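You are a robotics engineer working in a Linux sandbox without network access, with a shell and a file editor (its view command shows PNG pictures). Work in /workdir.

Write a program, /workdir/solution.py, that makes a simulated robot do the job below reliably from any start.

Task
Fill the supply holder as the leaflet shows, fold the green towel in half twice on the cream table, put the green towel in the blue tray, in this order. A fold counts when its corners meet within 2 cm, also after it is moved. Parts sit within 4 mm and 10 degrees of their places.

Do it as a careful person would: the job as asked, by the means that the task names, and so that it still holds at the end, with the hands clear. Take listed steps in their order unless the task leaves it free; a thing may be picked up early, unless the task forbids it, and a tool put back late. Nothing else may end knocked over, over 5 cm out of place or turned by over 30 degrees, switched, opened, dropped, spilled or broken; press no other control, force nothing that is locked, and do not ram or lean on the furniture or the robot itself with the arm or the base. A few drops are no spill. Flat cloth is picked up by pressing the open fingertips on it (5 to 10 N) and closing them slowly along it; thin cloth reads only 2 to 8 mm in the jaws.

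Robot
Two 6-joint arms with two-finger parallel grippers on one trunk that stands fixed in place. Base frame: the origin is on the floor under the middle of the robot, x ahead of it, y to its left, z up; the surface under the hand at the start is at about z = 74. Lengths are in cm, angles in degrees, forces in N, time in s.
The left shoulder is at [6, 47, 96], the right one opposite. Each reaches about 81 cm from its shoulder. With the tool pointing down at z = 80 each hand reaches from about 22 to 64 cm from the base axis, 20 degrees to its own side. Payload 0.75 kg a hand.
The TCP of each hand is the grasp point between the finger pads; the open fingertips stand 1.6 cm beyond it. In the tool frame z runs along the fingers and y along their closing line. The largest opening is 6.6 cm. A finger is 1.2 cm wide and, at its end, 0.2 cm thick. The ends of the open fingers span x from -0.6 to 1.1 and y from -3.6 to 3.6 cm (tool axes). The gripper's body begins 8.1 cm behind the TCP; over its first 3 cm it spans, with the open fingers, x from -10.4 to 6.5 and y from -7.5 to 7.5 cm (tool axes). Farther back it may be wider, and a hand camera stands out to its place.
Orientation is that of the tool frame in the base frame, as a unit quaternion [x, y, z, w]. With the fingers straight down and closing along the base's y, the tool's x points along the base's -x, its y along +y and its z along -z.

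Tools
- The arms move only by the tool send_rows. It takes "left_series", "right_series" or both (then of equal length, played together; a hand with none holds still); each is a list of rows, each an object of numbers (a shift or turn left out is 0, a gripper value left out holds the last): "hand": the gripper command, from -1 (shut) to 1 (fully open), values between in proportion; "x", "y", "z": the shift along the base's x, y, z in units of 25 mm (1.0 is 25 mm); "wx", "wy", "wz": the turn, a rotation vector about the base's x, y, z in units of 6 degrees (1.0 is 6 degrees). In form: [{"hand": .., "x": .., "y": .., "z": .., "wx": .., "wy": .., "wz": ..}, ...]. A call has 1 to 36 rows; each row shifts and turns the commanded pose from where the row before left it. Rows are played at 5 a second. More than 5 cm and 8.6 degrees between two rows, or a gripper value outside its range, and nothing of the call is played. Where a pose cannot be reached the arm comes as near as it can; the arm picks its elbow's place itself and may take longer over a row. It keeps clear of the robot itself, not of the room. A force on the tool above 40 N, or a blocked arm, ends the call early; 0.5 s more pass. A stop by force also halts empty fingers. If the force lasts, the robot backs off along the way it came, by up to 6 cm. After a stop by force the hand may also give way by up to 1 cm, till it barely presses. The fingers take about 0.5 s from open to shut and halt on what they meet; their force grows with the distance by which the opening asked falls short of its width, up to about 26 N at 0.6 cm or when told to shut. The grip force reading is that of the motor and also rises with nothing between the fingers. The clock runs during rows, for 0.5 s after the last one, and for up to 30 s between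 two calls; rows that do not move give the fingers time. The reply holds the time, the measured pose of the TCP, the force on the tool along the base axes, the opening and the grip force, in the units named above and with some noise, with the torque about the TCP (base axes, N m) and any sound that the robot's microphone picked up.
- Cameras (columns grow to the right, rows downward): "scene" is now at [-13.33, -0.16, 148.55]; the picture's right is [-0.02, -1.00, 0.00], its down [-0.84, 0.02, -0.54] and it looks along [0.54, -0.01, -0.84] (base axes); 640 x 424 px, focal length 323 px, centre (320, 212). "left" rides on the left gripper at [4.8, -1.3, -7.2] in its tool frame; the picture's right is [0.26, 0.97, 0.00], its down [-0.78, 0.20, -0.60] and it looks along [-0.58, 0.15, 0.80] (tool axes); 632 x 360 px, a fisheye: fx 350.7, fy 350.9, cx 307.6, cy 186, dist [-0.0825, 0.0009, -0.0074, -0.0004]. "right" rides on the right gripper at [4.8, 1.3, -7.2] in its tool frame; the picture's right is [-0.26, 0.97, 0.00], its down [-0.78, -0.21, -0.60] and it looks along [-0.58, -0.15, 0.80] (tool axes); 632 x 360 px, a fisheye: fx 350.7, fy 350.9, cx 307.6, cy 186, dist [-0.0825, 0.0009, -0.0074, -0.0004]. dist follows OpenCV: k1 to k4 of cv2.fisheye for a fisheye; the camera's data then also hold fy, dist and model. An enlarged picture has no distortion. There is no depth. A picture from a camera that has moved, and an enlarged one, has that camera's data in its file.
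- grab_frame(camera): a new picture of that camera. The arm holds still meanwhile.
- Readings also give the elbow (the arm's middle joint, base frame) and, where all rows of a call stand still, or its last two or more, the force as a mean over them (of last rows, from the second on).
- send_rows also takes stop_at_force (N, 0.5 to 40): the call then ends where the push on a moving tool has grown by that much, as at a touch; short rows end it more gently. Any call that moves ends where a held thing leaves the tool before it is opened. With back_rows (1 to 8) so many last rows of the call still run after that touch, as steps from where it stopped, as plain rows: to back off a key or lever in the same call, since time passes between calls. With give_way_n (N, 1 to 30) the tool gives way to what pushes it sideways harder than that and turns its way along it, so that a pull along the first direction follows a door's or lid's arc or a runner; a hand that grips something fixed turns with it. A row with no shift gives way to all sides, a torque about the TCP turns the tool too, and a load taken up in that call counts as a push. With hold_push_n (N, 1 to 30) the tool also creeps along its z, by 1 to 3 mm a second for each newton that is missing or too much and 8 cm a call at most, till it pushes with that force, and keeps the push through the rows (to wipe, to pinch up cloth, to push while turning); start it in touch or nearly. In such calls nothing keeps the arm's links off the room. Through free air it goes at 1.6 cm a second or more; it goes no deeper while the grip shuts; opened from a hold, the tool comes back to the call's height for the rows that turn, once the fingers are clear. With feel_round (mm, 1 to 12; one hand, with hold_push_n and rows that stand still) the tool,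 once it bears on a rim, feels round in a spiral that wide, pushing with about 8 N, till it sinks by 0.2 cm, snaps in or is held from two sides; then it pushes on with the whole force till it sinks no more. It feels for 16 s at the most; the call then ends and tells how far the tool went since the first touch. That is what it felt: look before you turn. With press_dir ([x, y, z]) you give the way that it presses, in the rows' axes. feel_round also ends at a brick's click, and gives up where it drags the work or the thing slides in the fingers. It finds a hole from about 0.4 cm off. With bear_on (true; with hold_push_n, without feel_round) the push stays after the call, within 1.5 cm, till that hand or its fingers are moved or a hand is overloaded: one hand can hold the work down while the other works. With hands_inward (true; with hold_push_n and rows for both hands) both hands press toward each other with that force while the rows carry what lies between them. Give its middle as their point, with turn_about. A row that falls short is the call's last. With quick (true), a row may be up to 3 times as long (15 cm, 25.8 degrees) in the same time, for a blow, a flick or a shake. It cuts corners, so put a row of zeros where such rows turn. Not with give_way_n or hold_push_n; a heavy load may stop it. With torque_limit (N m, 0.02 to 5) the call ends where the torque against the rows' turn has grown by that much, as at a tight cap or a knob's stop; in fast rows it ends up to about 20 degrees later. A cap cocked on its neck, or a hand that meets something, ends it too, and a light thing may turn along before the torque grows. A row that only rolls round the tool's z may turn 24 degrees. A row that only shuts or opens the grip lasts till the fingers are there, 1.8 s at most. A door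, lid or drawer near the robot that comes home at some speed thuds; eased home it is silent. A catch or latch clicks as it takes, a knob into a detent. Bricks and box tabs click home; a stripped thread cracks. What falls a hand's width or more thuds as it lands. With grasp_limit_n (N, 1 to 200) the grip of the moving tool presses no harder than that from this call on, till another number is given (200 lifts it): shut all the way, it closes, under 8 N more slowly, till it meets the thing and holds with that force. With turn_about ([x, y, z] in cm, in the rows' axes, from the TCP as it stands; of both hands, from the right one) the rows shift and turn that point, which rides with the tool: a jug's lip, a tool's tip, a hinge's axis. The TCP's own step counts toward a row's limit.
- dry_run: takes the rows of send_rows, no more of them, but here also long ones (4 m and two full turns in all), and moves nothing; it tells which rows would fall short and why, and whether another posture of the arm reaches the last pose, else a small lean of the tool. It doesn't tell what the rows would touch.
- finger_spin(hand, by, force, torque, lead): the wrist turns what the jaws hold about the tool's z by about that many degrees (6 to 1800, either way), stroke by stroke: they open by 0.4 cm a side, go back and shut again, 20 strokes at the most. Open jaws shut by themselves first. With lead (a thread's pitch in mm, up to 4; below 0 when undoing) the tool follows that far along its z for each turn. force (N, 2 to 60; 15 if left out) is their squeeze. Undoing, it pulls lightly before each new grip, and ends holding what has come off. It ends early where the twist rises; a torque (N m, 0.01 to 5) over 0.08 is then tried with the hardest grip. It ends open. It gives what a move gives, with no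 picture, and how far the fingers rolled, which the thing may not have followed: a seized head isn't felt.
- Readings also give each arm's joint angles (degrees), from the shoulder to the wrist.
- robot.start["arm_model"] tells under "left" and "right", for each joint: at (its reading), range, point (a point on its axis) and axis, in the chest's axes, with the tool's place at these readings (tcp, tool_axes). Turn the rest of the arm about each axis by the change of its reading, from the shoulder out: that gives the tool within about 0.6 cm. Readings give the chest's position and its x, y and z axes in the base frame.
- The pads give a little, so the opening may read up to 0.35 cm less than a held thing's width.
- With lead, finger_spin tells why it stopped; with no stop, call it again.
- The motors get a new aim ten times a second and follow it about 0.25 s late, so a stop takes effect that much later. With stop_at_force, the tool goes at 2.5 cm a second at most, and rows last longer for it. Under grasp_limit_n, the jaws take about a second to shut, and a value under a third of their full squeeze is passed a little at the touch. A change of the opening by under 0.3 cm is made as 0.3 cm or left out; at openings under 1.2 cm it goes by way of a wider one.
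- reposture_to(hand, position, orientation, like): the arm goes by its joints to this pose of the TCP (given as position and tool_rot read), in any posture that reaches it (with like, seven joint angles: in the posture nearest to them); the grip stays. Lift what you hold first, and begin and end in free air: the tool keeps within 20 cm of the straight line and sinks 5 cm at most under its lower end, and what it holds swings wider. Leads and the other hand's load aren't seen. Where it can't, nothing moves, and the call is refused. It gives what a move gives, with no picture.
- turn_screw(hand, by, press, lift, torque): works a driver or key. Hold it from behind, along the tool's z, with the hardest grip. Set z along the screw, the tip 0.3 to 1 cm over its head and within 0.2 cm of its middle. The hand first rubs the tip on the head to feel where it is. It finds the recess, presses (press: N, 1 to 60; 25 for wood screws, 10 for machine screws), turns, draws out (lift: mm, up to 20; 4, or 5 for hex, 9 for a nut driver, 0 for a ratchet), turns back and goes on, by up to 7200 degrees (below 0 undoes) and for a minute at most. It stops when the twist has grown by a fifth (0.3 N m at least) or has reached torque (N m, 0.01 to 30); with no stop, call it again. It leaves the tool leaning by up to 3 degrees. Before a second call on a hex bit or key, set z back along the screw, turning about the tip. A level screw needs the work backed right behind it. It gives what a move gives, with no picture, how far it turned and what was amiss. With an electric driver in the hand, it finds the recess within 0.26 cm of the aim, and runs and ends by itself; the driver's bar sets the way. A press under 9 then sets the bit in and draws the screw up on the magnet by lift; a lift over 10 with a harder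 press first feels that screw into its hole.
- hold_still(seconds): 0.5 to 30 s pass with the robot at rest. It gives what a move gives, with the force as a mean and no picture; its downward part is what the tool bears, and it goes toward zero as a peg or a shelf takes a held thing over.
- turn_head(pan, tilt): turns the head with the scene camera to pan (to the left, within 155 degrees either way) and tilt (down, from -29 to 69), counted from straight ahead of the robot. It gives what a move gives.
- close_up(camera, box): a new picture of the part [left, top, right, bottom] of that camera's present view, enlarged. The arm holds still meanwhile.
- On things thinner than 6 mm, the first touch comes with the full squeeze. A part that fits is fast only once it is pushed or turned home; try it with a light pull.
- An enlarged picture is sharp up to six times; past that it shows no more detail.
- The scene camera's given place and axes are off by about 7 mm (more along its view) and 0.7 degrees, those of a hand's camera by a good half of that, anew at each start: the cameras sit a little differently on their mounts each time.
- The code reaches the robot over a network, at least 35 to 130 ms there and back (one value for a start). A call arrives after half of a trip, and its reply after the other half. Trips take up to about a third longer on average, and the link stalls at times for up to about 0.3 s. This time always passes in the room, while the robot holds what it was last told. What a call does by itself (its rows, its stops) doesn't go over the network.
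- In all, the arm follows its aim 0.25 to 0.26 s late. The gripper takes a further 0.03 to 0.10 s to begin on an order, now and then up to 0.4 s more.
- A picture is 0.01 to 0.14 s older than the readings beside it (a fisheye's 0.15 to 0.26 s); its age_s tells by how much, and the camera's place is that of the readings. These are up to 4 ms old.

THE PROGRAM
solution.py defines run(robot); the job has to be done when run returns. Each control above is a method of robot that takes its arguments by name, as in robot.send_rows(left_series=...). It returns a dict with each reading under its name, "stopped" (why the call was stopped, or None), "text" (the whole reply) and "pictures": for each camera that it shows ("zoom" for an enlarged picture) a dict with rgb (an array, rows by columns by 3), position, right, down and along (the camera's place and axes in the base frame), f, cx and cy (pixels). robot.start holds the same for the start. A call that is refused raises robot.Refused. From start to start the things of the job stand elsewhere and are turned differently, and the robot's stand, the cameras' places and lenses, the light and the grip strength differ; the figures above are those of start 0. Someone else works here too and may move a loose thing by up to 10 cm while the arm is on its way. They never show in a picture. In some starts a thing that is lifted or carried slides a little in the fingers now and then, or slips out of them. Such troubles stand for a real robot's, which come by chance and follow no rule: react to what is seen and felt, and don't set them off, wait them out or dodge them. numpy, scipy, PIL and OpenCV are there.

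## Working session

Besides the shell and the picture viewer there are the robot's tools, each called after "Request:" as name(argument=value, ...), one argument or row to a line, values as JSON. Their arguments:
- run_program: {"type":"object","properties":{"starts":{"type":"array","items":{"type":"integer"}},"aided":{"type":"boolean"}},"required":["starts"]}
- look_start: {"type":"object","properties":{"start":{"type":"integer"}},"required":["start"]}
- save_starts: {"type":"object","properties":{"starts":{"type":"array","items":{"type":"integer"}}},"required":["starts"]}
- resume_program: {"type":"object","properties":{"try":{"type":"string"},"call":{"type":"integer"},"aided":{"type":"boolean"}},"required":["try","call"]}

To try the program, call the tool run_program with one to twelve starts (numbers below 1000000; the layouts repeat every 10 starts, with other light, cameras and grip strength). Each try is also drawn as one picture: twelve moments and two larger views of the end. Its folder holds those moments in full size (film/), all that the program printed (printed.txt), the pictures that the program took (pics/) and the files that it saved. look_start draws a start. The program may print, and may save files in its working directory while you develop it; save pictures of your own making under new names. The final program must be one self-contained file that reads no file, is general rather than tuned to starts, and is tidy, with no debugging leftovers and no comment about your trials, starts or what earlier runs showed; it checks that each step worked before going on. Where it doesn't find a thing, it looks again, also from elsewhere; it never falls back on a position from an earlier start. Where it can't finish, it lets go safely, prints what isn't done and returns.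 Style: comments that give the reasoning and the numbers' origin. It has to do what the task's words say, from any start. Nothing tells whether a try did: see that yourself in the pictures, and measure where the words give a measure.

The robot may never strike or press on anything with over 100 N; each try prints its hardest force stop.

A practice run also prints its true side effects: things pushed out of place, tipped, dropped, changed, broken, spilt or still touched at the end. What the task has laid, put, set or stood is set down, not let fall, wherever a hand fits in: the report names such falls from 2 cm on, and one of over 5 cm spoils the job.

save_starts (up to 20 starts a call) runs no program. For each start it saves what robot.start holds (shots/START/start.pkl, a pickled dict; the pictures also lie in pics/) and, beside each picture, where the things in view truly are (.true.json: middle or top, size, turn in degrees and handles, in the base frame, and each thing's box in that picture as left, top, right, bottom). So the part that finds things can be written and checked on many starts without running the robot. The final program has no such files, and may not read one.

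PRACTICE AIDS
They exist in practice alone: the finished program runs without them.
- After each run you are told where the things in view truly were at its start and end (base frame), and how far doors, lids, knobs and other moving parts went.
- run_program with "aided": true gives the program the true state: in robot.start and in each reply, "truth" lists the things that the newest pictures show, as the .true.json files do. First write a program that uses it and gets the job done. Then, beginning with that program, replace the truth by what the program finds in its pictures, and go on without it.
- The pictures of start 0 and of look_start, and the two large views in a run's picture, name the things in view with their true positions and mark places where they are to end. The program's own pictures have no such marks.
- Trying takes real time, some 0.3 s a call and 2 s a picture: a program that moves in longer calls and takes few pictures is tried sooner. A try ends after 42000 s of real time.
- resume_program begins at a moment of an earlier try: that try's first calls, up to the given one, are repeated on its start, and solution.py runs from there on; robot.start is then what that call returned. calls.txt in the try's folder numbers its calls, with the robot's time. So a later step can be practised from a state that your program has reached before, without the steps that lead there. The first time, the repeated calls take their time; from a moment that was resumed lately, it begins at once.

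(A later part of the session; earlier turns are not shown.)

```bash
cd /workdir && cat dev/t3.py && for n in 074 075 076 077; do echo == $n; python3 dev/t3.py $n; done
```

```text
import glob,re,sys
# one line per run: strip | tail | pack | end
for n in sys.argv[1:]:
  for d in sorted(glob.glob(f'runs/{n}_*')):
    try: L=open(d+'/log.txt').read().split('\n')
    except: continue
    g=lambda p,k=0:([l for l in L if p in l] or [''])[k]
    def C(l):
        m=re.search(r'\+(\[\[.*\]\]) max (\S+) top (\S+)',l); return (eval(m.group(1)),m.group(2),m.group(3)) if m else None
    f=lambda c:' '.join('%4.1f'%v for v in c)
    out=[d[5:8],d[-3:],re.sub(r".*VAR |[{}' ]",'',g('VAR'))]
    s=C(g('SEEN folded once',-1))
    if s: out.append('dxR %4.1f L %s'%(s[0][1][0]-s[0][0][0],f(s[0][2][:2])))
    s=C(g('dragged'))
    if s: out.append('tail %s turn %4s'%(f(s[0][2][:2]),g('  turn').split()[2]))
    s=C(g('SEEN folded twice',-1))
    if s: out.append('| %s, %s, %s =%s'%(f(s[0][0][:2]),f(s[0][1]),f(s[0][2][:2]),s[1]))
    s=C(g('SNAP END',-1))
    if s: out.append('| %s, %s, %s =%s'%(f(s[0][0]),f(s[0][1]),f(s[0][2][:2]),s[1]))
    out+=[re.sub(r'.*(SETBACK|TROUBLE)',r'\1',l)[:60] for l in L if 'SETBACK' in l or 'TROUBLE' in l]
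    print(' '.join(out))
== 074
074 300  dxR  0.5 L  0.3 -1.3 tail  0.4 -1.2 turn  0.0 | -0.3 -0.5,  0.2 -0.9  1.2,  0.5 -1.2 =1.5 |  0.4 -0.1  0.2,  0.4  0.8  0.5,  1.5  0.8 =1.7
074 301  dxR  0.5 L  0.2 -1.5 tail  0.4 -1.2 turn -1.0 | -0.3 -0.9,  0.1 -1.1  1.0,  0.3 -1.3 =1.5 |  0.4 -0.3  0.1,  0.2  0.5  1.5,  1.6  0.7 =2.1
074 302  dxR  0.3 L  0.1 -1.4 tail  0.3 -1.2 turn -2.0 | -0.6 -0.9, -0.4 -1.3  1.0,  0.2 -1.3 =1.7 |  0.3 -0.4  0.1,  0.2  0.1  1.2,  1.6  0.5 =1.9
074 303  dxR  0.7 L  0.2 -1.6 tail  0.5 -1.2 turn  1.1 | -0.5 -1.5, -0.1 -1.5  1.1,  0.5 -1.3 =1.9 | -0.4 -0.6  1.9, -0.3  0.0  2.2,  2.1 -0.5 =3.2
074 304  dxR  0.5 L  0.4 -1.4 tail  0.5 -1.3 turn  0.0 | -0.4 -0.8,  0.1 -1.0  1.2,  0.6 -1.2 =1.6 |  0.1 -0.5  0.1,  0.0  0.3  1.2,  1.5  0.5 =1.9
074 305  dxR  0.6 L  0.1 -1.4 tail  0.2 -1.3 turn -3.1 | -0.1 -0.5,  0.4 -0.9  1.3,  0.1 -1.3 =1.6 |  0.3  0.0  0.2,  0.5  1.1  0.5,  1.6  0.8 =1.8
074 306  dxR  0.6 L  0.2 -1.3 tail  0.3 -1.2 turn -2.0 |  0.1 -0.8,  0.5 -1.1  1.3,  0.3 -1.2 =1.8 |  0.3  0.0  0.2,  0.2  0.4  0.5,  1.5  0.4 =1.6
074 307  dxR  0.4 L -0.1 -1.3 tail  0.1 -1.2 turn -6.2 |  0.0 -1.2,  0.1 -1.2  0.8,  0.1 -1.2 =1.4 |  0.0 -0.2  1.2, -0.1 -0.1  1.5,  2.2 -0.5 =2.8
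== 075
075 310 pats:(-5.3,-6.5) dxR  0.6 L  0.1 -1.4 tail  0.3 -1.2 turn -2.0 |  0.5  0.0,  1.0 -0.4  1.3,  0.3 -1.3 =1.8 | -1.2  0.5  0.0, -1.5  1.3  0.8,  1.6  0.6 =3.3
075 311 pats:(-6.3,-5.2) dxR  0.5 L  0.1 -1.3 tail  1.2 -0.3 turn  3.2 | -0.1  0.0,  0.1 -0.8  1.0,  1.2 -0.3 =1.7 | -1.3 -0.4  0.0, -1.3 -0.4  0.3, -0.4  1.9 =2.5
075 313 pats:(-5.3,-6.5) dxR  0.8 L  0.8 -1.5 tail  1.5 -0.6 turn  7.3 |  0.0 -0.4,  1.5 -1.1  1.0,  1.5 -0.6 =2.1 |  0.0  0.2  0.2,  0.3  1.5  0.7,  1.8  2.3 =2.9
075 314 pats:(-5.3,-6.5) dxR  1.2 L  0.1 -1.5 tail  0.4 -1.3 turn  0.0 | -0.1 -0.6,  1.1 -0.8  1.1,  0.3 -1.3 =1.7 |  0.2  0.2  0.2, -0.1  1.6  0.8,  1.7  0.9 =2.1
075 315 pats:(-5.3,-6.5) dxR  0.7 L  0.3 -1.4 tail  0.4 -1.4 turn  1.1 | -0.1 -1.1,  0.4 -1.3  1.1,  0.4 -1.4 =1.7 |  0.2 -0.2  0.1,  0.0  0.5  0.5,  1.5  0.7 =1.7
075 317 pats:(-6.3,-5.2) dxR  0.3 L -0.2 -1.2 tail  0.2 -0.8 turn -3.1 |  0.5 -0.8,  0.4 -1.1  1.0,  0.1 -0.9 =1.5 |  0.2  0.5  0.2,  0.1  1.0  0.6,  1.5  0.6 =1.6
075 318 pats:(-6.3,-5.2) dxR  0.5 L  0.2 -1.4 tail  0.5 -1.1 turn  1.1 |  0.2 -0.3,  0.6 -0.5  1.1,  0.5 -1.1 =1.4 |  0.3  0.0  0.2,  0.3  0.7  0.4,  1.6  0.5 =1.7
075 319 pats:(-5.3,-6.5) dxR  0.9 L  0.4 -1.4 tail  1.1 -0.8 turn  7.3 |  2.2  1.2,  2.5 -0.8  2.8,  1.1 -0.8 =3.8 |  0.4  1.1  0.5,  2.7  1.2  0.9,  1.2  0.5 =3.1
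== 076
076 235 iron:13.3 dxR  0.5 L  0.1 -1.5 tail  0.7 -0.9 turn  2.1 | -0.1 -1.0, -0.1 -1.4  1.0,  0.6 -1.0 =1.7 |  0.1  0.0  0.3,  0.1  0.2  0.6,  1.5  0.6 =1.6
076 303 iron:12.6 dxR  0.5 L  0.1 -1.6 tail  0.3 -1.4 turn  0.0 | -0.3 -0.6, -0.1 -1.2  1.1,  0.2 -1.4 =1.6 |  0.3 -0.3  0.1,  0.1  0.4  1.0,  1.6  0.4 =1.8
076 307 iron:13.3 dxR  0.1 L  0.2 -1.3 tail  0.3 -1.1 turn -3.1 |  0.2 -1.0,  0.0 -1.4  0.7,  0.4 -1.2 =1.6 |  0.3 -0.1  0.4,  0.2  0.1  0.6,  1.5  0.6 =1.6
076 310 iron:13.3 dxR  0.6 L  0.2 -1.5 tail  1.2 -0.5 turn  4.2 |  0.0 -0.8,  0.1 -1.2  1.0,  1.2 -0.6 =1.7 |  0.2 -0.2  0.1,  0.1  0.2  1.0,  1.6  1.4 =2.2
076 311 iron:12.6 dxR  0.8 L  0.2 -1.6 tail  0.3 -1.4 turn  0.0 |  0.3  0.0,  0.9 -0.4  1.4,  0.4 -1.4 =1.9 | -1.2  0.0  3.1, -1.0  0.8  3.3, 15.4 -2.5 =17.1
076 313 iron:13.3 dxR  0.2 L  0.4 -1.4 tail  0.7 -1.0 turn  2.1 | -0.1 -0.7,  0.0 -0.9  1.1,  0.8 -1.0 =1.5 |  0.5 -0.5  0.2,  0.8 -0.3  0.4,  1.3  0.2 =1.3
076 314 iron:12.6 dxR  2.0 L -0.1 -2.4 tail  0.1 -2.2 turn  0.0 | -0.4 -2.0,  1.1 -1.9  1.3,  0.0 -2.3 =2.6 |  1.4 -1.0  0.5,  0.5  0.5  1.1, 14.8 -0.9 =14.8
076 319 iron:13.3 dxR  0.4 L  0.4 -1.6 tail  0.7 -1.0 turn  2.1 | -0.8 -1.1, -0.6 -1.3  1.0,  0.8 -1.0 =1.9 |  0.4 -0.8  0.1,  0.2 -0.5  0.3,  2.9  3.0 =4.5
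== 077
077 235 slack:2.5 dxR  0.3 L  0.2 -1.5 tail  0.4 -1.2 turn -4.1 |  0.3 -0.5,  0.3 -0.9  1.1,  0.3 -1.4 =1.5 |  0.0  0.3  0.2, -0.1  1.1  0.3,  1.1  0.8 =1.4
077 302 slack:2.5 dxR  0.4 L -0.7 -1.7 tail -0.6 -1.8 turn -8.0 |  0.2 -0.3,  0.2 -0.8  1.2, -0.7 -1.8 =1.9 | -2.9  0.3  0.0, -3.0  0.9  0.2,  1.5  1.9 =4.7
077 307 slack:2.5 dxR  0.4 L  0.0 -1.6 tail  0.0 -1.4 turn -8.0 |  0.4 -0.7,  0.6 -1.1  1.0,  0.1 -1.4 =1.6 |  0.2  0.5  0.2,  0.2  1.0  0.9,  1.6  0.2 =1.8
077 310 slack:2.5 dxR  0.7 L  0.0 -1.7 tail  0.1 -1.5 turn -5.2 |  0.7 -0.6,  1.1 -1.0  1.2,  0.1 -1.6 =1.9 |  0.2  0.7  0.2, -0.1  1.9  0.5,  1.7  0.8 =2.2
077 311 slack:1.0 dxR  0.7 L  0.1 -1.5 tail  0.2 -1.4 turn -5.2 |  0.7 -1.0,  1.1 -1.3  0.9,  0.1 -1.4 =1.9 |  0.1  0.6  1.2,  0.2  1.1  1.8,  1.9 -0.4 =2.9
077 313 slack:2.5 dxR  0.4 L  0.3 -1.4 tail  0.4 -1.2 turn -5.2 |  0.8 -0.8,  0.9 -1.2  1.0,  0.4 -1.4 =1.8 |  0.3  0.7  0.2,  0.2  1.4  0.7,  1.6  0.8 =1.8
077 314 slack:1.0 dxR  0.4 L  0.2 -1.6 tail  0.3 -1.5 turn -7.2 |  0.0 -1.1,  0.2 -1.4  1.0,  0.1 -1.5 =1.7 |  0.1  0.5  0.2,  0.0  1.1  0.5,  2.1  0.4 =2.7
077 319 slack:1.0 dxR  0.4 L  0.2 -1.5 tail  0.3 -1.3 turn -7.2 |  0.3 -0.8,  0.6 -1.2  1.2,  0.3 -1.4 =1.8 |  0.2  0.5  0.2,  0.2  1.2  0.9,  1.6  0.4 =1.8
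```

```bash
cd /workdir && for d in runs/077_*; do echo $d; grep -E "SEEN before|SEEN folded once|REC|SNAP END" $d/log.txt | sed -E 's/\[[-0-9. ]+\] \[[-0-9. ]+\] //' | cut -c1-170; done | head -130
```

```text
runs/077_start235
[553] SEEN before ironing [33.2, 22.4, 74.1]+[[-0.1, -40.1, 0.1], [0.4, -41.5, 0.0], [0.2, -1.4, 0.0]] max 41.5 top 75.8
[708] SEEN folded once [33.0, 22.4, 74.1]+[[0.5, -40.2, 0.1], [0.8, -41.4, 0.0], [0.2, -1.5, 0.0]] max 41.4 top 75.4
[759] REC level 0 5.98 [33.0, 22.4, 74.1]+[[0.6, -40.1, 0.1], [0.9, -41.4, 0.0], [0.2, -1.5, 0.0]] max 41.4 top 75.4
[809] REC shut 1 0.29 [32.7, 21.9, 74.2]+[[2.8, -37.3, 3.5], [5.0, -39.1, 0.6], [0.4, -1.3, -0.1]] max 39.4 top 77.7
[1085] REC pinned 2 0.26 [33.7, 0.3, 74.1]+[[0.6, -2.3, 3.5], [0.9, -7.0, 0.7], [0.3, -1.3, 0.0]] max 7.1 top 77.6
[1120] REC opened 3 6.42 [34.3, -0.4, 74.1]+[[0.4, -0.4, 0.3], [1.2, -4.4, 3.7], [0.2, -1.3, 0.0]] max 5.9 top 78.0
[1201] REC pat 4 0.0 [34.3, -0.2, 74.1]+[[0.3, -0.5, 0.1], [0.3, -0.8, 0.2], [0.3, -1.4, -0.1]] max 1.4 top 76.3
[1228] REC patted 5 0.0 [34.1, -0.4, 74.2]+[[0.3, -0.5, 0.2], [0.3, -0.9, 1.1], [0.3, -1.4, -0.1]] max 1.5 top 76.3
[1345] REC level 6 6.5 [34.2, -0.3, 74.1]+[[0.3, -0.4, 0.3], [0.3, -0.9, 1.4], [0.3, -1.3, 0.0]] max 1.7 top 76.3
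[1390] REC shut 7 0.72 [33.8, -5.5, 74.6]+[[0.4, 0.0, 0.2], [0.4, 0.3, 4.5], [0.3, -0.2, -0.4]] max 4.9 top 79.1
[1441] REC hung 8 0.62 [33.8, -10.9, 96.0]+[[0.4, 0.1, 0.2], [0.6, -0.9, 4.6], [0.4, 0.0, -0.7]] max 5.4 top 100.6
[1571] REC pinned 9 0.56 [35.6, -39.5, 75.3]+[[-0.2, 0.3, 0.2], [-0.2, 0.8, 4.3], [-0.1, 0.4, -0.8]] max 5.1 top 79.6
[1608] REC opened 10 6.42 [39.3, -40.5, 74.6]+[[-0.4, 0.3, 0.3], [-1.3, 1.0, 1.6], [0.2, 1.2, 0.1]] max 2.3 top 76.6
[1622] REC lifted 11 6.43 [38.0, -40.4, 74.5]+[[-0.1, 0.3, 0.2], [-0.9, 1.2, 1.4], [0.9, 1.0, 0.0]] max 2.3 top 76.6
[1656] REC pat 12 0.0 [37.2, -40.3, 74.6]+[[0.0, 0.3, 0.2], [-0.1, 1.2, 0.3], [1.0, 1.0, -0.2]] max 1.4 top 76.5
[1668] REC patted 13 0.0 [37.0, -40.3, 74.5]+[[0.0, 0.3, 0.2], [-0.1, 1.1, 0.3], [1.1, 0.8, 0.0]] max 1.4 top 76.5
[1683] SNAP END 11 [37.0, -40.3, 74.5]+[[0.0, 0.3, 0.2], [-0.1, 1.1, 0.3], [1.1, 0.8, 0.0]] max 1.4 top 76.5 0.0 [ 25.33 -49.77 107.2 ]
runs/077_start302
[457] SEEN before ironing [36.1, 22.8, 74.1]+[[-1.8, -40.0, 0.2], [-1.4, -41.7, 0.0], [-0.8, -1.7, 0.0]] max 41.7 top 75.7
[580] SEEN folded once [36.4, 22.7, 74.1]+[[-1.8, -40.0, 0.2], [-1.4, -41.6, 0.0], [-0.7, -1.7, 0.0]] max 41.6 top 75.4
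[637] REC level 0 6.01 [36.4, 22.7, 74.1]+[[-1.6, -39.9, 0.2], [-1.2, -41.5, 0.0], [-0.7, -1.7, 0.0]] max 41.5 top 75.4
[687] REC shut 1 0.27 [36.2, 22.4, 74.1]+[[1.2, -38.1, 2.0], [2.0, -39.6, 0.0], [-0.6, -1.6, 0.0]] max 39.7 top 77.3
[945] REC pinned 2 0.23 [36.7, 0.9, 74.1]+[[0.5, -2.0, 3.6], [0.4, -6.9, 0.7], [-0.7, -1.7, 0.0]] max 6.9 top 77.7
[984] REC opened 3 6.44 [37.3, 0.2, 74.1]+[[0.3, -0.1, 0.2], [0.3, -0.8, 1.9], [-0.7, -1.7, 0.0]] max 2.3 top 76.1
[1043] REC pat 4 0.0 [37.5, 0.5, 74.1]+[[0.2, -0.2, 0.1], [0.2, -0.6, 0.2], [-0.7, -1.7, -0.1]] max 1.8 top 76.0
[1060] REC patted 5 0.0 [37.4, 0.5, 74.1]+[[0.2, -0.3, 0.2], [0.2, -0.8, 1.2], [-0.7, -1.8, 0.0]] max 1.9 top 76.1
[1218] REC level 6 6.44 [37.6, 0.6, 74.1]+[[0.2, -0.2, 0.2], [0.1, -0.7, 1.2], [-0.8, -1.7, 0.0]] max 1.9 top 76.0
[1299] REC shut 7 0.78 [37.4, -4.6, 74.7]+[[0.0, -0.1, 0.2], [-0.1, 0.0, 1.4], [-0.5, 0.5, -0.5]] max 2.0 top 78.3
[1353] REC hung 8 0.47 [37.3, -9.8, 96.0]+[[0.0, 0.0, 0.4], [0.0, 0.0, 1.7], [0.5, 2.4, -0.2]] max 3.1 top 99.8
[1484] REC pinned 9 0.43 [39.4, -38.6, 75.0]+[[0.3, -0.1, 0.7], [0.8, -0.4, 1.8], [2.1, 0.6, -0.6]] max 2.9 top 78.8
[1523] REC opened 10 6.4 [44.2, -40.6, 74.9]+[[-0.2, 0.3, 0.7], [-0.5, 0.9, 0.7], [3.4, 2.9, -0.5]] max 4.6 top 77.0
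[1540] REC lifted 11 6.44 [43.6, -40.5, 74.5]+[[-0.3, 0.3, 0.5], [-0.6, 1.0, 0.7], [3.3, 2.5, 0.0]] max 4.2 top 77.0
[1580] REC pat 12 0.0 [44.4, -40.3, 74.5]+[[-3.0, 0.3, 0.0], [-3.1, 0.9, 0.2], [1.7, 2.1, 0.0]] max 5.0 top 77.0
[1596] REC patted 13 0.0 [44.3, -40.3, 74.5]+[[-2.9, 0.3, 0.0], [-3.0, 0.9, 0.2], [1.5, 1.9, 0.0]] max 4.7 top 77.0
[1609] SNAP END 11 [44.3, -40.3, 74.5]+[[-2.9, 0.3, 0.0], [-3.0, 0.9, 0.2], [1.5, 1.9, 0.0]] max 4.7 top 77.0 0.0 [ 25.46 -49.62 107.67]
runs/077_start307
[486] SEEN before ironing [38.3, 22.6, 74.1]+[[-0.5, -40.1, 0.1], [0.3, -41.5, 0.0], [-0.1, -1.6, 0.0]] max 41.5 top 75.7
[641] SEEN folded once [38.4, 22.3, 74.1]+[[-0.4, -40.0, 0.1], [0.0, -41.4, 0.0], [0.0, -1.6, 0.0]] max 41.4 top 75.4
[688] REC level 0 5.99 [38.4, 22.3, 74.1]+[[-0.2, -39.9, 0.1], [0.2, -41.2, 0.0], [0.0, -1.6, 0.0]] max 41.2 top 75.4
[724] REC shut 1 0.28 [38.2, 21.8, 74.1]+[[1.5, -37.7, 3.2], [3.5, -39.3, 0.5], [0.0, -1.4, 0.0]] max 39.5 top 77.3
[966] REC pinned 2 0.28 [39.4, 2.0, 74.1]+[[0.5, -2.7, 3.6], [0.7, -7.4, 0.8], [0.1, -1.3, 0.0]] max 7.5 top 77.7
[995] REC opened 3 4.34 [39.7, 1.3, 74.2]+[[0.4, -0.7, 0.2], [0.6, -1.4, 2.1], [0.0, -1.4, -0.1]] max 2.6 top 76.3
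[1055] REC pat 4 0.0 [39.8, 1.5, 74.1]+[[0.4, -0.7, 0.1], [0.5, -0.9, 0.2], [0.0, -1.3, -0.1]] max 1.3 top 76.3
[1072] REC patted 5 0.0 [39.6, 1.4, 74.2]+[[0.4, -0.7, 0.2], [0.6, -1.1, 1.0], [0.1, -1.4, -0.1]] max 1.6 top 76.3
[1219] REC level 6 6.58 [40.0, 1.8, 74.1]+[[0.4, -0.8, 0.3], [0.6, -1.2, 1.4], [0.1, -1.4, 0.0]] max 1.9 top 76.3
[1289] REC shut 7 0.67 [39.2, -3.6, 74.9]+[[0.6, -0.1, 0.4], [0.2, -0.7, 4.0], [0.2, -0.2, -0.8]] max 4.8 top 78.9
[1337] REC hung 8 0.5 [39.5, -9.0, 97.0]+[[0.6, 0.0, 0.3], [0.8, -0.9, 3.8], [0.1, -0.1, -0.8]] max 4.7 top 100.8
[1478] REC pinned 9 0.48 [45.8, -39.2, 75.5]+[[0.0, 0.6, 0.5], [0.9, 1.0, 3.9], [0.1, 0.2, -0.8]] max 4.8 top 79.4
[1526] REC opened 10 6.33 [47.8, -40.2, 74.5]+[[0.2, 0.6, 0.3], [0.1, 0.9, 1.6], [1.5, 0.5, 0.0]] max 2.2 top 76.8
[1546] REC lifted 11 6.36 [47.2, -40.1, 74.5]+[[0.3, 0.5, 0.2], [0.2, 1.0, 1.1], [1.6, 0.3, 0.0]] max 1.9 top 76.8
[1572] REC pat 12 0.0 [47.2, -40.1, 74.6]+[[0.3, 0.5, 0.2], [0.3, 0.9, 0.7], [1.7, 0.3, -0.1]] max 1.7 top 76.8
[1586] REC patted 13 0.0 [46.8, -40.1, 74.5]+[[0.2, 0.5, 0.2], [0.2, 1.0, 0.9], [1.6, 0.2, 0.0]] max 1.8 top 76.8
[1599] SNAP END 11 [46.8, -40.1, 74.5]+[[0.2, 0.5, 0.2], [0.2, 1.0, 0.9], [1.6, 0.2, 0.0]] max 1.8 top 76.8 0.0 [ 25.34 -49.8  107.8 ]
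runs/077_start310
[447] SEEN before ironing [33.2, 22.4, 74.1]+[[-0.7, -40.0, 0.1], [0.5, -41.5, 0.0], [0.1, -1.5, 0.0]] max 41.5 top 75.9
[573] SEEN folded once [33.7, 22.5, 74.1]+[[-1.2, -40.1, 0.1], [-0.5, -41.5, 0.0], [0.0, -1.7, 0.0]] max 41.5 top 75.5
[616] REC level 0 6.02 [33.7, 22.5, 74.1]+[[-0.8, -40.0, 0.1], [0.1, -41.3, 0.0], [0.0, -1.7, 0.0]] max 41.3 top 75.5
[653] REC shut 1 0.26 [33.3, 21.8, 74.1]+[[2.3, -38.4, 2.3], [4.3, -38.7, 0.0], [0.2, -1.5, 0.0]] max 38.9 top 77.2
[881] REC pinned 2 0.26 [33.9, 1.2, 74.1]+[[0.8, -2.9, 3.7], [1.6, -7.2, 0.6], [0.1, -1.7, 0.0]] max 7.4 top 77.8
[916] REC opened 3 6.43 [34.4, 0.6, 74.1]+[[0.8, -0.6, 0.3], [1.6, -1.2, 1.8], [0.1, -1.6, 0.0]] max 2.7 top 76.2
[991] REC pat 4 0.0 [34.5, 0.9, 74.1]+[[0.7, -0.7, 0.1], [1.2, -1.0, 0.2], [0.1, -1.7, -0.1]] max 1.7 top 75.9
[1007] REC patted 5 0.0 [34.4, 0.7, 74.1]+[[0.7, -0.6, 0.3], [1.1, -1.0, 1.2], [0.1, -1.6, 0.0]] max 1.9 top 76.0
[1131] REC level 6 6.43 [34.5, 0.9, 74.1]+[[0.6, -0.7, 0.2], [1.1, -1.1, 1.2], [0.1, -1.6, 0.0]] max 2.0 top 76.0
[1235] REC shut 7 1.15 [33.9, -4.8, 74.2]+[[0.7, 0.0, 0.2], [0.9, -0.2, 4.9], [0.2, -0.1, -0.1]] max 5.0 top 79.1
[1277] REC hung 8 0.64 [34.0, -11.2, 93.9]+[[0.8, 0.1, 0.0], [1.2, -0.7, 4.7], [0.2, -0.1, -0.3]] max 5.1 top 98.6
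[1402] REC pinned 9 0.54 [35.6, -39.6, 74.9]+[[-0.1, 0.7, 0.2], [0.8, 1.1, 4.8], [0.1, 0.3, -0.3]] max 5.2 top 79.7
[1442] REC opened 10 6.4 [37.7, -40.7, 74.5]+[[0.1, 0.6, 0.3], [-0.2, 1.7, 1.5], [1.6, 0.9, 0.0]] max 2.5 top 76.7
[1459] REC lifted 11 6.43 [37.2, -40.7, 74.5]+[[0.1, 0.6, 0.2], [-0.2, 1.8, 0.9], [1.7, 0.8, 0.0]] max 2.3 top 76.7
[1494] REC pat 12 0.0 [37.2, -40.7, 74.5]+[[0.2, 0.6, 0.2], [-0.1, 1.8, 0.4], [1.7, 0.8, -0.1]] max 2.1 top 76.7
[1510] REC patted 13 0.0 [37.0, -40.8, 74.5]+[[0.2, 0.7, 0.2], [-0.1, 1.9, 0.5], [1.7, 0.8, 0.0]] max 2.2 top 76.7
[1525] SNAP END 11 [37.0, -40.8, 74.5]+[[0.2, 0.7, 0.2], [-0.1, 1.9, 0.5], [1.7, 0.8, 0.0]] max 2.2 top 76.7 0.0 [ 25.32 -49.82 107.2 ]
runs/077_start311
[433] SEEN before ironing [34.5, 22.3, 74.1]+[[-0.1, -40.1, 0.1], [1.1, -41.4, 0.1], [0.1, -1.4, 0.0]] max 41.4 top 75.8
[564] SEEN folded once [34.7, 22.3, 74.1]+[[0.3, -40.1, 0.1], [1.0, -41.4, 0.0], [0.1, -1.5, 0.0]] max 41.4 top 75.5
[616] REC level 0 5.97 [34.7, 22.3, 74.1]+[[0.8, -39.7, 0.1], [1.5, -41.0, 0.1], [0.1, -1.5, 0.0]] max 41.0 top 75.5
[647] REC shut 1 0.39 [34.5, 22.1, 74.1]+[[2.5, -37.6, 3.2], [4.8, -38.7, 0.0], [0.2, -1.5, 0.0]] max 39.0 top 77.3
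[911] REC pinned 2 0.31 [35.6, 2.7, 74.1]+[[0.7, -3.2, 3.6], [1.6, -7.2, 0.6], [0.1, -1.4, 0.0]] max 7.4 top 77.9
[950] REC opened 3 6.48 [36.4, 2.5, 74.1]+[[0.7, -1.0, 0.4], [1.4, -1.5, 1.7], [0.1, -1.4, 0.0]] max 2.7 top 76.1
[1018] REC pat 4 0.0 [36.4, 2.6, 74.1]+[[0.7, -1.1, 0.1], [1.1, -1.3, 0.2], [0.0, -1.5, -0.1]] max 1.7 top 76.0
[1036] REC patted 5 0.0 [36.2, 2.4, 74.2]+[[0.7, -1.0, 0.3], [1.1, -1.3, 0.9], [0.1, -1.4, -0.1]] max 1.9 top 76.0
[1156] REC level 6 6.46 [36.3, 2.5, 74.1]+[[0.7, -1.0, 0.5], [1.1, -1.4, 1.3], [0.1, -1.4, 0.0]] max 2.2 top 76.0
[1240] REC shut 7 0.75 [35.9, -2.0, 75.0]+[[0.5, -1.0, 3.6], [0.4, -1.6, 3.6], [0.4, -0.2, -0.8]] max 4.6 top 78.8
[1276] REC hung 8 0.44 [35.8, -8.7, 94.5]+[[1.2, -0.7, 3.5], [1.1, -1.1, 3.4], [0.5, 0.1, -0.7]] max 4.3 top 98.0
[1412] REC pinned 9 0.44 [34.8, -39.6, 75.7]+[[0.9, 1.0, 3.5], [1.3, 1.3, 3.3], [-0.3, 0.6, -0.9]] max 4.6 top 79.3
[1452] REC opened 10 6.38 [38.3, -40.5, 74.9]+[[-0.7, 1.0, 2.1], [-0.6, 1.5, 2.4], [0.4, 0.4, -0.4]] max 3.2 top 77.3
[1470] REC lifted 11 6.41 [37.7, -40.5, 75.0]+[[-0.4, 1.2, 2.1], [-0.3, 1.7, 2.6], [0.7, 0.3, -0.5]] max 3.5 top 77.6
[1514] REC pat 12 0.0 [36.2, -39.7, 74.5]+[[-0.1, 0.9, 0.6], [0.1, 1.1, 0.7], [1.7, -0.4, 0.0]] max 2.3 top 76.5
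[1532] REC patted 13 0.0 [35.8, -39.8, 74.5]+[[0.1, 0.6, 1.2], [0.2, 1.1, 1.8], [1.9, -0.4, 0.0]] max 2.9 top 76.6
[1546] SNAP END 11 [35.8, -39.8, 74.5]+[[0.1, 0.6, 1.2], [0.2, 1.1, 1.8], [1.9, -0.4, 0.0]] max 2.9 top 76.6 0.0 [ 25.35 -49.79 107.11]
runs/077_start313
[578] SEEN before ironing [33.2, 22.5, 74.2]+[[-0.7, -40.0, 0.0], [-0.3, -41.3, -0.1], [0.5, -1.2, -0.1]] max 41.3 top 75.8
[740] SEEN folded once [33.5, 22.6, 74.2]+[[-0.9, -40.0, 0.0], [-0.5, -41.3, -0.1], [0.3, -1.4, -0.1]] max 41.3 top 75.4
[812] REC level 0 6.0 [33.5, 22.6, 74.2]+[[-0.6, -39.9, 0.0], [-0.2, -41.1, -0.1], [0.3, -1.4, -0.1]] max 41.1 top 75.5
[873] REC shut 1 0.29 [33.1, 22.0, 74.2]+[[2.1, -37.7, 2.9], [4.0, -38.7, -0.1], [0.4, -1.2, -0.1]] max 38.9 top 77.4
[1222] REC pinned 2 0.26 [33.6, 1.9, 74.2]+[[0.9, -2.9, 3.4], [1.7, -7.5, 0.5], [0.4, -1.4, -0.1]] max 7.7 top 77.8
[1261] REC opened 3 6.44 [34.2, 1.3, 74.2]+[[0.9, -0.8, 0.4], [1.3, -2.7, 3.1], [0.3, -1.4, -0.1]] max 4.3 top 77.3
[1321] REC pat 4 0.0 [34.3, 1.5, 74.1]+[[0.9, -0.8, 0.1], [1.0, -1.1, 0.2], [0.4, -1.3, -0.1]] max 1.5 top 76.2
[1338] REC patted 5 0.0 [34.2, 1.4, 74.2]+[[0.8, -0.8, 0.3], [0.9, -1.2, 1.0], [0.4, -1.4, -0.1]] max 1.8 top 76.1
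[1458] REC level 6 6.44 [34.3, 1.5, 74.2]+[[0.8, -0.8, 0.2], [0.9, -1.2, 1.1], [0.3, -1.3, -0.1]] max 1.9 top 76.2
[1527] REC shut 7 0.9 [33.5, -3.8, 74.6]+[[0.9, -0.1, 0.2], [0.9, -0.5, 4.5], [0.4, -0.1, -0.4]] max 4.9 top 79.1
[1566] REC hung 8 0.67 [34.0, -10.2, 94.4]+[[0.9, 0.1, 0.2], [1.3, -0.7, 4.3], [0.4, 0.0, -0.9]] max 5.3 top 98.7
[1702] REC pinned 9 0.52 [35.9, -39.8, 75.4]+[[0.0, 0.8, 0.1], [0.7, 1.2, 4.3], [0.0, 0.4, -0.9]] max 5.3 top 79.7
[1742] REC opened 10 6.41 [37.8, -40.9, 74.5]+[[0.1, 0.8, 0.3], [-0.2, 1.4, 1.4], [1.3, 1.1, 0.0]] max 2.1 top 76.6
[1764] REC lifted 11 6.44 [37.2, -40.8, 74.5]+[[0.2, 0.7, 0.3], [0.0, 1.4, 1.2], [1.5, 0.9, 0.0]] max 2.0 top 76.6
[1796] REC pat 12 0.0 [37.3, -40.8, 75.2]+[[0.2, 0.7, 0.0], [0.1, 1.4, 0.1], [1.4, 0.9, -0.8]] max 1.8 top 76.6
[1816] REC patted 13 0.0 [36.8, -40.8, 74.5]+[[0.3, 0.7, 0.2], [0.2, 1.4, 0.7], [1.6, 0.8, 0.0]] max 1.8 top 76.6
[1830] SNAP END 11 [36.8, -40.8, 74.5]+[[0.3, 0.7, 0.2], [0.2, 1.4, 0.7], [1.6, 0.8, 0.0]] max 1.8 top 76.6 0.0 [ 25.29 -49.92 107.28]
runs/077_start314
[451] SEEN before ironing [32.7, 22.5, 74.1]+[[0.1, -40.1, 0.1], [0.7, -41.6, 0.0], [0.2, -1.6, 0.0]] max 41.6 top 75.9
[604] SEEN folded once [32.2, 22.5, 74.1]+[[1.0, -40.1, 0.2], [1.4, -41.5, 0.0], [0.2, -1.6, 0.0]] max 41.5 top 75.2
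[651] REC level 0 6.08 [32.2, 22.5, 74.1]+[[1.3, -39.9, 0.2], [1.7, -41.3, 0.0], [0.2, -1.6, 0.0]] max 41.3 top 75.3
[687] REC shut 1 0.68 [32.0, 22.2, 74.1]+[[2.9, -36.9, 3.6], [5.2, -39.6, 0.2], [0.3, -1.5, 0.0]] max 39.9 top 77.7
[910] REC pinned 2 0.32 [33.8, 2.8, 74.1]+[[0.5, -2.5, 3.1], [0.8, -7.9, 0.7], [0.2, -1.6, 0.0]] max 8.0 top 77.6
[964] REC opened 3 6.5 [34.6, 2.3, 74.1]+[[0.0, -1.1, 0.3], [0.3, -1.6, 2.0], [0.2, -1.5, 0.0]] max 2.6 top 76.2
[1034] REC pat 4 0.0 [34.8, 2.6, 74.1]+[[0.0, -1.2, 0.1], [0.2, -1.3, 0.2], [0.1, -1.6, -0.1]] max 1.6 top 76.2
[1051] REC patted 5 0.0 [34.6, 2.4, 74.2]+[[0.0, -1.1, 0.3], [0.2, -1.4, 1.0], [0.1, -1.5, -0.1]] max 1.7 top 76.2
[1189] REC level 6 6.37 [34.6, 2.6, 74.1]+[[0.1, -1.3, 0.5], [0.3, -1.4, 1.3], [0.2, -1.6, 0.0]] max 1.9 top 76.2
[1278] REC shut 7 0.88 [34.0, -3.0, 74.6]+[[0.3, 0.7, 3.9], [0.2, -0.8, 4.6], [0.1, -0.3, -0.5]] max 5.1 top 79.2
[1321] REC hung 8 0.49 [34.4, -9.4, 94.5]+[[0.2, 0.4, 3.8], [0.4, -0.8, 4.2], [0.0, -0.3, -0.7]] max 4.9 top 98.7
[1482] REC pinned 9 0.49 [35.6, -39.3, 75.5]+[[0.2, 0.0, 3.9], [0.8, 0.3, 4.1], [0.3, 0.1, -0.9]] max 5.0 top 79.6
[1525] REC opened 10 6.35 [38.6, -40.2, 75.1]+[[-0.7, 0.2, 1.8], [-0.6, 0.9, 2.7], [0.2, 0.6, -0.6]] max 3.4 top 77.8
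[1541] REC lifted 11 6.39 [38.5, -40.3, 75.1]+[[-0.8, 0.3, 1.9], [-0.7, 1.1, 2.7], [0.1, 0.7, -0.6]] max 3.4 top 77.8
[1585] REC pat 12 0.0 [36.5, -40.4, 74.5]+[[-0.2, 0.7, 0.7], [0.0, 1.2, 1.2], [1.8, 0.7, 0.0]] max 2.2 top 76.8
[1601] REC patted 13 0.0 [36.1, -40.4, 75.6]+[[0.1, 0.5, 0.2], [0.0, 1.1, 0.5], [2.1, 0.4, -1.1]] max 2.7 top 76.8
[1616] SNAP END 11 [36.1, -40.4, 75.6]+[[0.1, 0.5, 0.2], [0.0, 1.1, 0.5], [2.1, 0.4, -1.1]] max 2.7 top 76.8 0.0 [ 25.43 -49.87 107.05]
runs/077_start319
[476] SEEN before ironing [34.3, 22.7, 74.1]+[[-1.8, -40.1, 0.1], [-1.1, -41.5, 0.0], [0.2, -1.5, 0.0]] max 41.5 top 75.8
[626] SEEN folded once [34.7, 22.7, 74.1]+[[-1.8, -40.1, 0.1], [-1.4, -41.4, 0.0], [0.2, -1.5, 0.0]] max 41.4 top 75.3
[680] REC level 0 6.03 [34.7, 22.7, 74.1]+[[-1.5, -40.0, 0.1], [-1.1, -41.2, 0.0], [0.2, -1.5, 0.0]] max 41.2 top 75.3
```

```bash
cd /workdir && cat dev/t_sw.py; cat dev/recm.py; for d in runs/076_start311 runs/076_start319 runs/077_start302 runs/077_start235 runs/077_start307; do echo $d; grep -E "SW |shut \[|closing" $d/log.txt | tail -4 | cut -c1-200; grep -E "REC (level|shut|hung|pinned|opened)" $d/log.txt | tail -5; done
```

```text
import pickle,numpy as np,glob,sys,re
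from scipy.spatial.transform import Rotation as Ro
np.set_printoptions(precision=2,suppress=True,linewidth=220)
for n in sys.argv[1:]:
  for d in sorted(glob.glob(f'runs/{n}_*')):
    try: R=pickle.load(open(d+'/rec.pkl','rb'))
    except: continue
    L=open(d+'/log.txt').read().split('\n'); g=lambda p:next((l for l in L if p in l),'')
    a,b=R[0],R[1]; tip=lambda r:r['view']['tcp']+1.6*r['view']['tool'][:,2]
    rv=lambda r:Ro.from_matrix(r['view']['tool']@np.diag([-1,1,-1])).as_rotvec(degrees=True)
    c=a['corners']; e=a['edge']
    dr=re.search(r'\+\[(\[.*?\]), (\[.*?\]), (\[.*?\])\]',g('dragged')); x0=re.search(r'\[([\d.-]+), ([\d.-]+)',g('dragged')[6:])
    print(d[5:8],d[-3:],'dx %.1f'%(c[2,0]-c[1,0]),'lev',(tip(a)-e)[:2],'drift',(tip(b)-tip(a))[:2],'rot',rv(a),rv(b),'C1',(b['corners'][1]-c[1]),'C2',(b['corners'][2]-c[2]),'C0',(b['corners'][0]-c[0])[:2],'swing %.1f'%(float(x0.group(1))-c[0,0]),dr.group(3))
import pickle,sys,cv2,numpy as np,glob
# recm.py out "run glob" i,j,k  -> montage of recorded hand views, one run per row
out,pat,idx=sys.argv[1],sys.argv[2],[int(i) for i in sys.argv[3].split(',')]
sc=float(sys.argv[4]) if len(sys.argv)>4 else .75
rows=[]
for d in sorted(glob.glob(pat)):
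    R=pickle.load(open(d+'/rec.pkl','rb')); ims=[]
    for i in idx:
        im=np.zeros((360,532,3),np.uint8)
        if i<len(R):
            r=R[i]; im=r['view']['rgb'][:,50:582,::-1].copy(); cv2.putText(im,f"{d[-3:]} {r['name']} {r['width']:.2f}",(120,20),0,.7,(255,0,255),2)
        ims.append(cv2.resize(im,None,fx=sc,fy=sc,interpolation=cv2.INTER_AREA))
    rows.append(np.hstack(ims))
cv2.imwrite(out,np.vstack(rows))
runs/076_start311
[905]   SW end w 0.27 tilt 9.6 in 5.78 out 5.52 F 3.1 17.2 T 0.04
[1257]   SW level w 6.48 tilt 4.2 in 5.89 out -0.57 F -4.4 16.4 T 0.23
[1337]   shut [(array([34.14, -6.55, 74.58]), 0.85, array([-8.46, -2.03,  3.24]))]
[1337]   SW end w 0.85 tilt 8.5 in 6.01 out 5.17 F 8.7 15.8 T -0.02
[1260] REC level 6 6.48 [32.9, 0.1, 74.2]+[[0.3, 0.0, 0.2], [0.8, -0.4, 1.4], [0.3, -1.4, -0.1]] max 1.9 top 76.1
[1340] REC shut 7 0.85 [33.3, -5.3, 74.5]+[[0.1, 0.1, 0.6], [0.5, 0.5, 2.3], [0.2, 0.3, -0.4]] max 2.7 top 78.5
[1382] REC hung 8 0.71 [33.3, -11.2, 94.5]+[[0.5, 0.0, 0.4], [1.0, 0.1, 1.9], [-4.0, 8.7, -19.0]] max 23.1 top 97.9
[1589] REC pinned 9 0.37 [35.6, -39.4, 76.1]+[[0.0, 0.4, 0.7], [-0.1, 0.9, 2.1], [12.0, -2.3, -1.5]] max 13.0 top 79.2
[1648] REC opened 10 6.39 [35.0, -39.8, 75.9]+[[0.0, 0.3, 0.8], [0.5, 0.7, 2.7], [13.0, -1.9, -1.3]] max 13.4 top 79.3
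runs/076_start319
[808]   SW end w 0.31 tilt 9.8 in 6.02 out 5.72 F 2.3 16.0 T -0.04
[1144]   SW level w 6.45 tilt 3.3 in 5.78 out -0.66 F -1.0 17.1 T -0.15
[1203]   shut [(array([33.75, -6.69, 74.55]), 0.62, array([-7.59, -1.89,  1.63]))]
[1203]   SW end w 0.62 tilt 7.6 in 5.91 out 5.29 F 8.1 16.6 T -0.08
[1147] REC level 6 6.45 [31.8, -0.6, 74.2]+[[-0.8, -1.1, 0.3], [-0.6, -1.4, 1.2], [0.8, -1.1, -0.1]] max 1.9 top 76.3
[1207] REC shut 7 0.62 [31.8, -6.2, 74.8]+[[-1.7, 0.1, 3.4], [-1.8, -0.7, 3.4], [0.9, -0.3, -0.6]] max 4.8 top 78.7
[1244] REC hung 8 0.55 [32.0, -12.5, 94.5]+[[-1.4, 0.0, 3.5], [-1.4, -1.3, 3.5], [0.9, -0.3, -0.7]] max 4.9 top 98.0
[1392] REC pinned 9 0.52 [35.7, -39.3, 75.5]+[[0.1, -1.2, 3.4], [2.2, -0.6, 3.3], [0.2, 0.9, -0.9]] max 4.9 top 79.1
[1459] REC opened 10 6.37 [38.3, -40.7, 74.5]+[[0.1, -0.8, 1.1], [-0.2, -0.5, 1.4], [2.5, 3.1, 0.0]] max 4.7 top 76.6
runs/077_start302
[685]   SW end w 0.27 tilt 9.6 in 6.13 out 5.87 F 2.3 16.9 T 0.01
[1213]   SW level w 6.44 tilt 3.9 in 5.93 out -0.49 F -6.4 15.9 T 0.35
[1296]   shut [(array([37.86, -4.9 , 74.57]), 0.78, array([-7.83, -0.94, -6.08]))]
[1296]   SW end w 0.78 tilt 7.8 in 5.96 out 5.18 F 10.0 16.3 T -0.07
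[1218] REC level 6 6.44 [37.6, 0.6, 74.1]+[[0.2, -0.2, 0.2], [0.1, -0.7, 1.2], [-0.8, -1.7, 0.0]] max 1.9 top 76.0
[1299] REC shut 7 0.78 [37.4, -4.6, 74.7]+[[0.0, -0.1, 0.2], [-0.1, 0.0, 1.4], [-0.5, 0.5, -0.5]] max 2.0 top 78.3
[1353] REC hung 8 0.47 [37.3, -9.8, 96.0]+[[0.0, 0.0, 0.4], [0.0, 0.0, 1.7], [0.5, 2.4, -0.2]] max 3.1 top 99.8
[1484] REC pinned 9 0.43 [39.4, -38.6, 75.0]+[[0.3, -0.1, 0.7], [0.8, -0.4, 1.8], [2.1, 0.6, -0.6]] max 2.9 top 78.8
[1523] REC opened 10 6.4 [44.2, -40.6, 74.9]+[[-0.2, 0.3, 0.7], [-0.5, 0.9, 0.7], [3.4, 2.9, -0.5]] max 4.6 top 77.0
runs/077_start235
[807]   SW end w 0.29 tilt 9.5 in 5.85 out 5.57 F 4.1 17.4 T -0.01
[1343]   SW level w 6.5 tilt 3.3 in 5.74 out -0.75 F -1.5 15.0 T -0.18
[1388]   shut [(array([36.11, -5.95, 74.52]), 0.72, array([-7.24, -1.41, -4.18]))]
[1388]   SW end w 0.72 tilt 7.2 in 5.87 out 5.15 F 7.8 16.2 T -0.05
[1345] REC level 6 6.5 [34.2, -0.3, 74.1]+[[0.3, -0.4, 0.3], [0.3, -0.9, 1.4], [0.3, -1.3, 0.0]] max 1.7 top 76.3
[1390] REC shut 7 0.72 [33.8, -5.5, 74.6]+[[0.4, 0.0, 0.2], [0.4, 0.3, 4.5], [0.3, -0.2, -0.4]] max 4.9 top 79.1
[1441] REC hung 8 0.62 [33.8, -10.9, 96.0]+[[0.4, 0.1, 0.2], [0.6, -0.9, 4.6], [0.4, 0.0, -0.7]] max 5.4 top 100.6
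[1571] REC pinned 9 0.56 [35.6, -39.5, 75.3]+[[-0.2, 0.3, 0.2], [-0.2, 0.8, 4.3], [-0.1, 0.4, -0.8]] max 5.1 top 79.6
[1608] REC opened 10 6.42 [39.3, -40.5, 74.6]+[[-0.4, 0.3, 0.3], [-1.3, 1.0, 1.6], [0.2, 1.2, 0.1]] max 2.3 top 76.6
runs/077_start307
[722]   SW end w 0.28 tilt 9.7 in 5.64 out 5.37 F 2.9 13.8 T 0.04
[1216]   SW level w 6.58 tilt 4.2 in 5.49 out -1.07 F -6.9 14.7 T 0.13
[1287]   shut [(array([42.18, -4.92, 74.58]), 0.67, array([-8.77, -6.78, -5.6 ]))]
[1287]   SW end w 0.67 tilt 9.1 in 5.8 out 5.14 F 7.8 16.0 T -0.09
[1219] REC level 6 6.58 [40.0, 1.8, 74.1]+[[0.4, -0.8, 0.3], [0.6, -1.2, 1.4], [0.1, -1.4, 0.0]] max 1.9 top 76.3
[1289] REC shut 7 0.67 [39.2, -3.6, 74.9]+[[0.6, -0.1, 0.4], [0.2, -0.7, 4.0], [0.2, -0.2, -0.8]] max 4.8 top 78.9
[1337] REC hung 8 0.5 [39.5, -9.0, 97.0]+[[0.6, 0.0, 0.3], [0.8, -0.9, 3.8], [0.1, -0.1, -0.8]] max 4.7 top 100.8
[1478] REC pinned 9 0.48 [45.8, -39.2, 75.5]+[[0.0, 0.6, 0.5], [0.9, 1.0, 3.9], [0.1, 0.2, -0.8]] max 4.8 top 79.4
[1526] REC opened 10 6.33 [47.8, -40.2, 74.5]+[[0.2, 0.6, 0.3], [0.1, 0.9, 1.6], [1.5, 0.5, 0.0]] max 2.2 top 76.8
```

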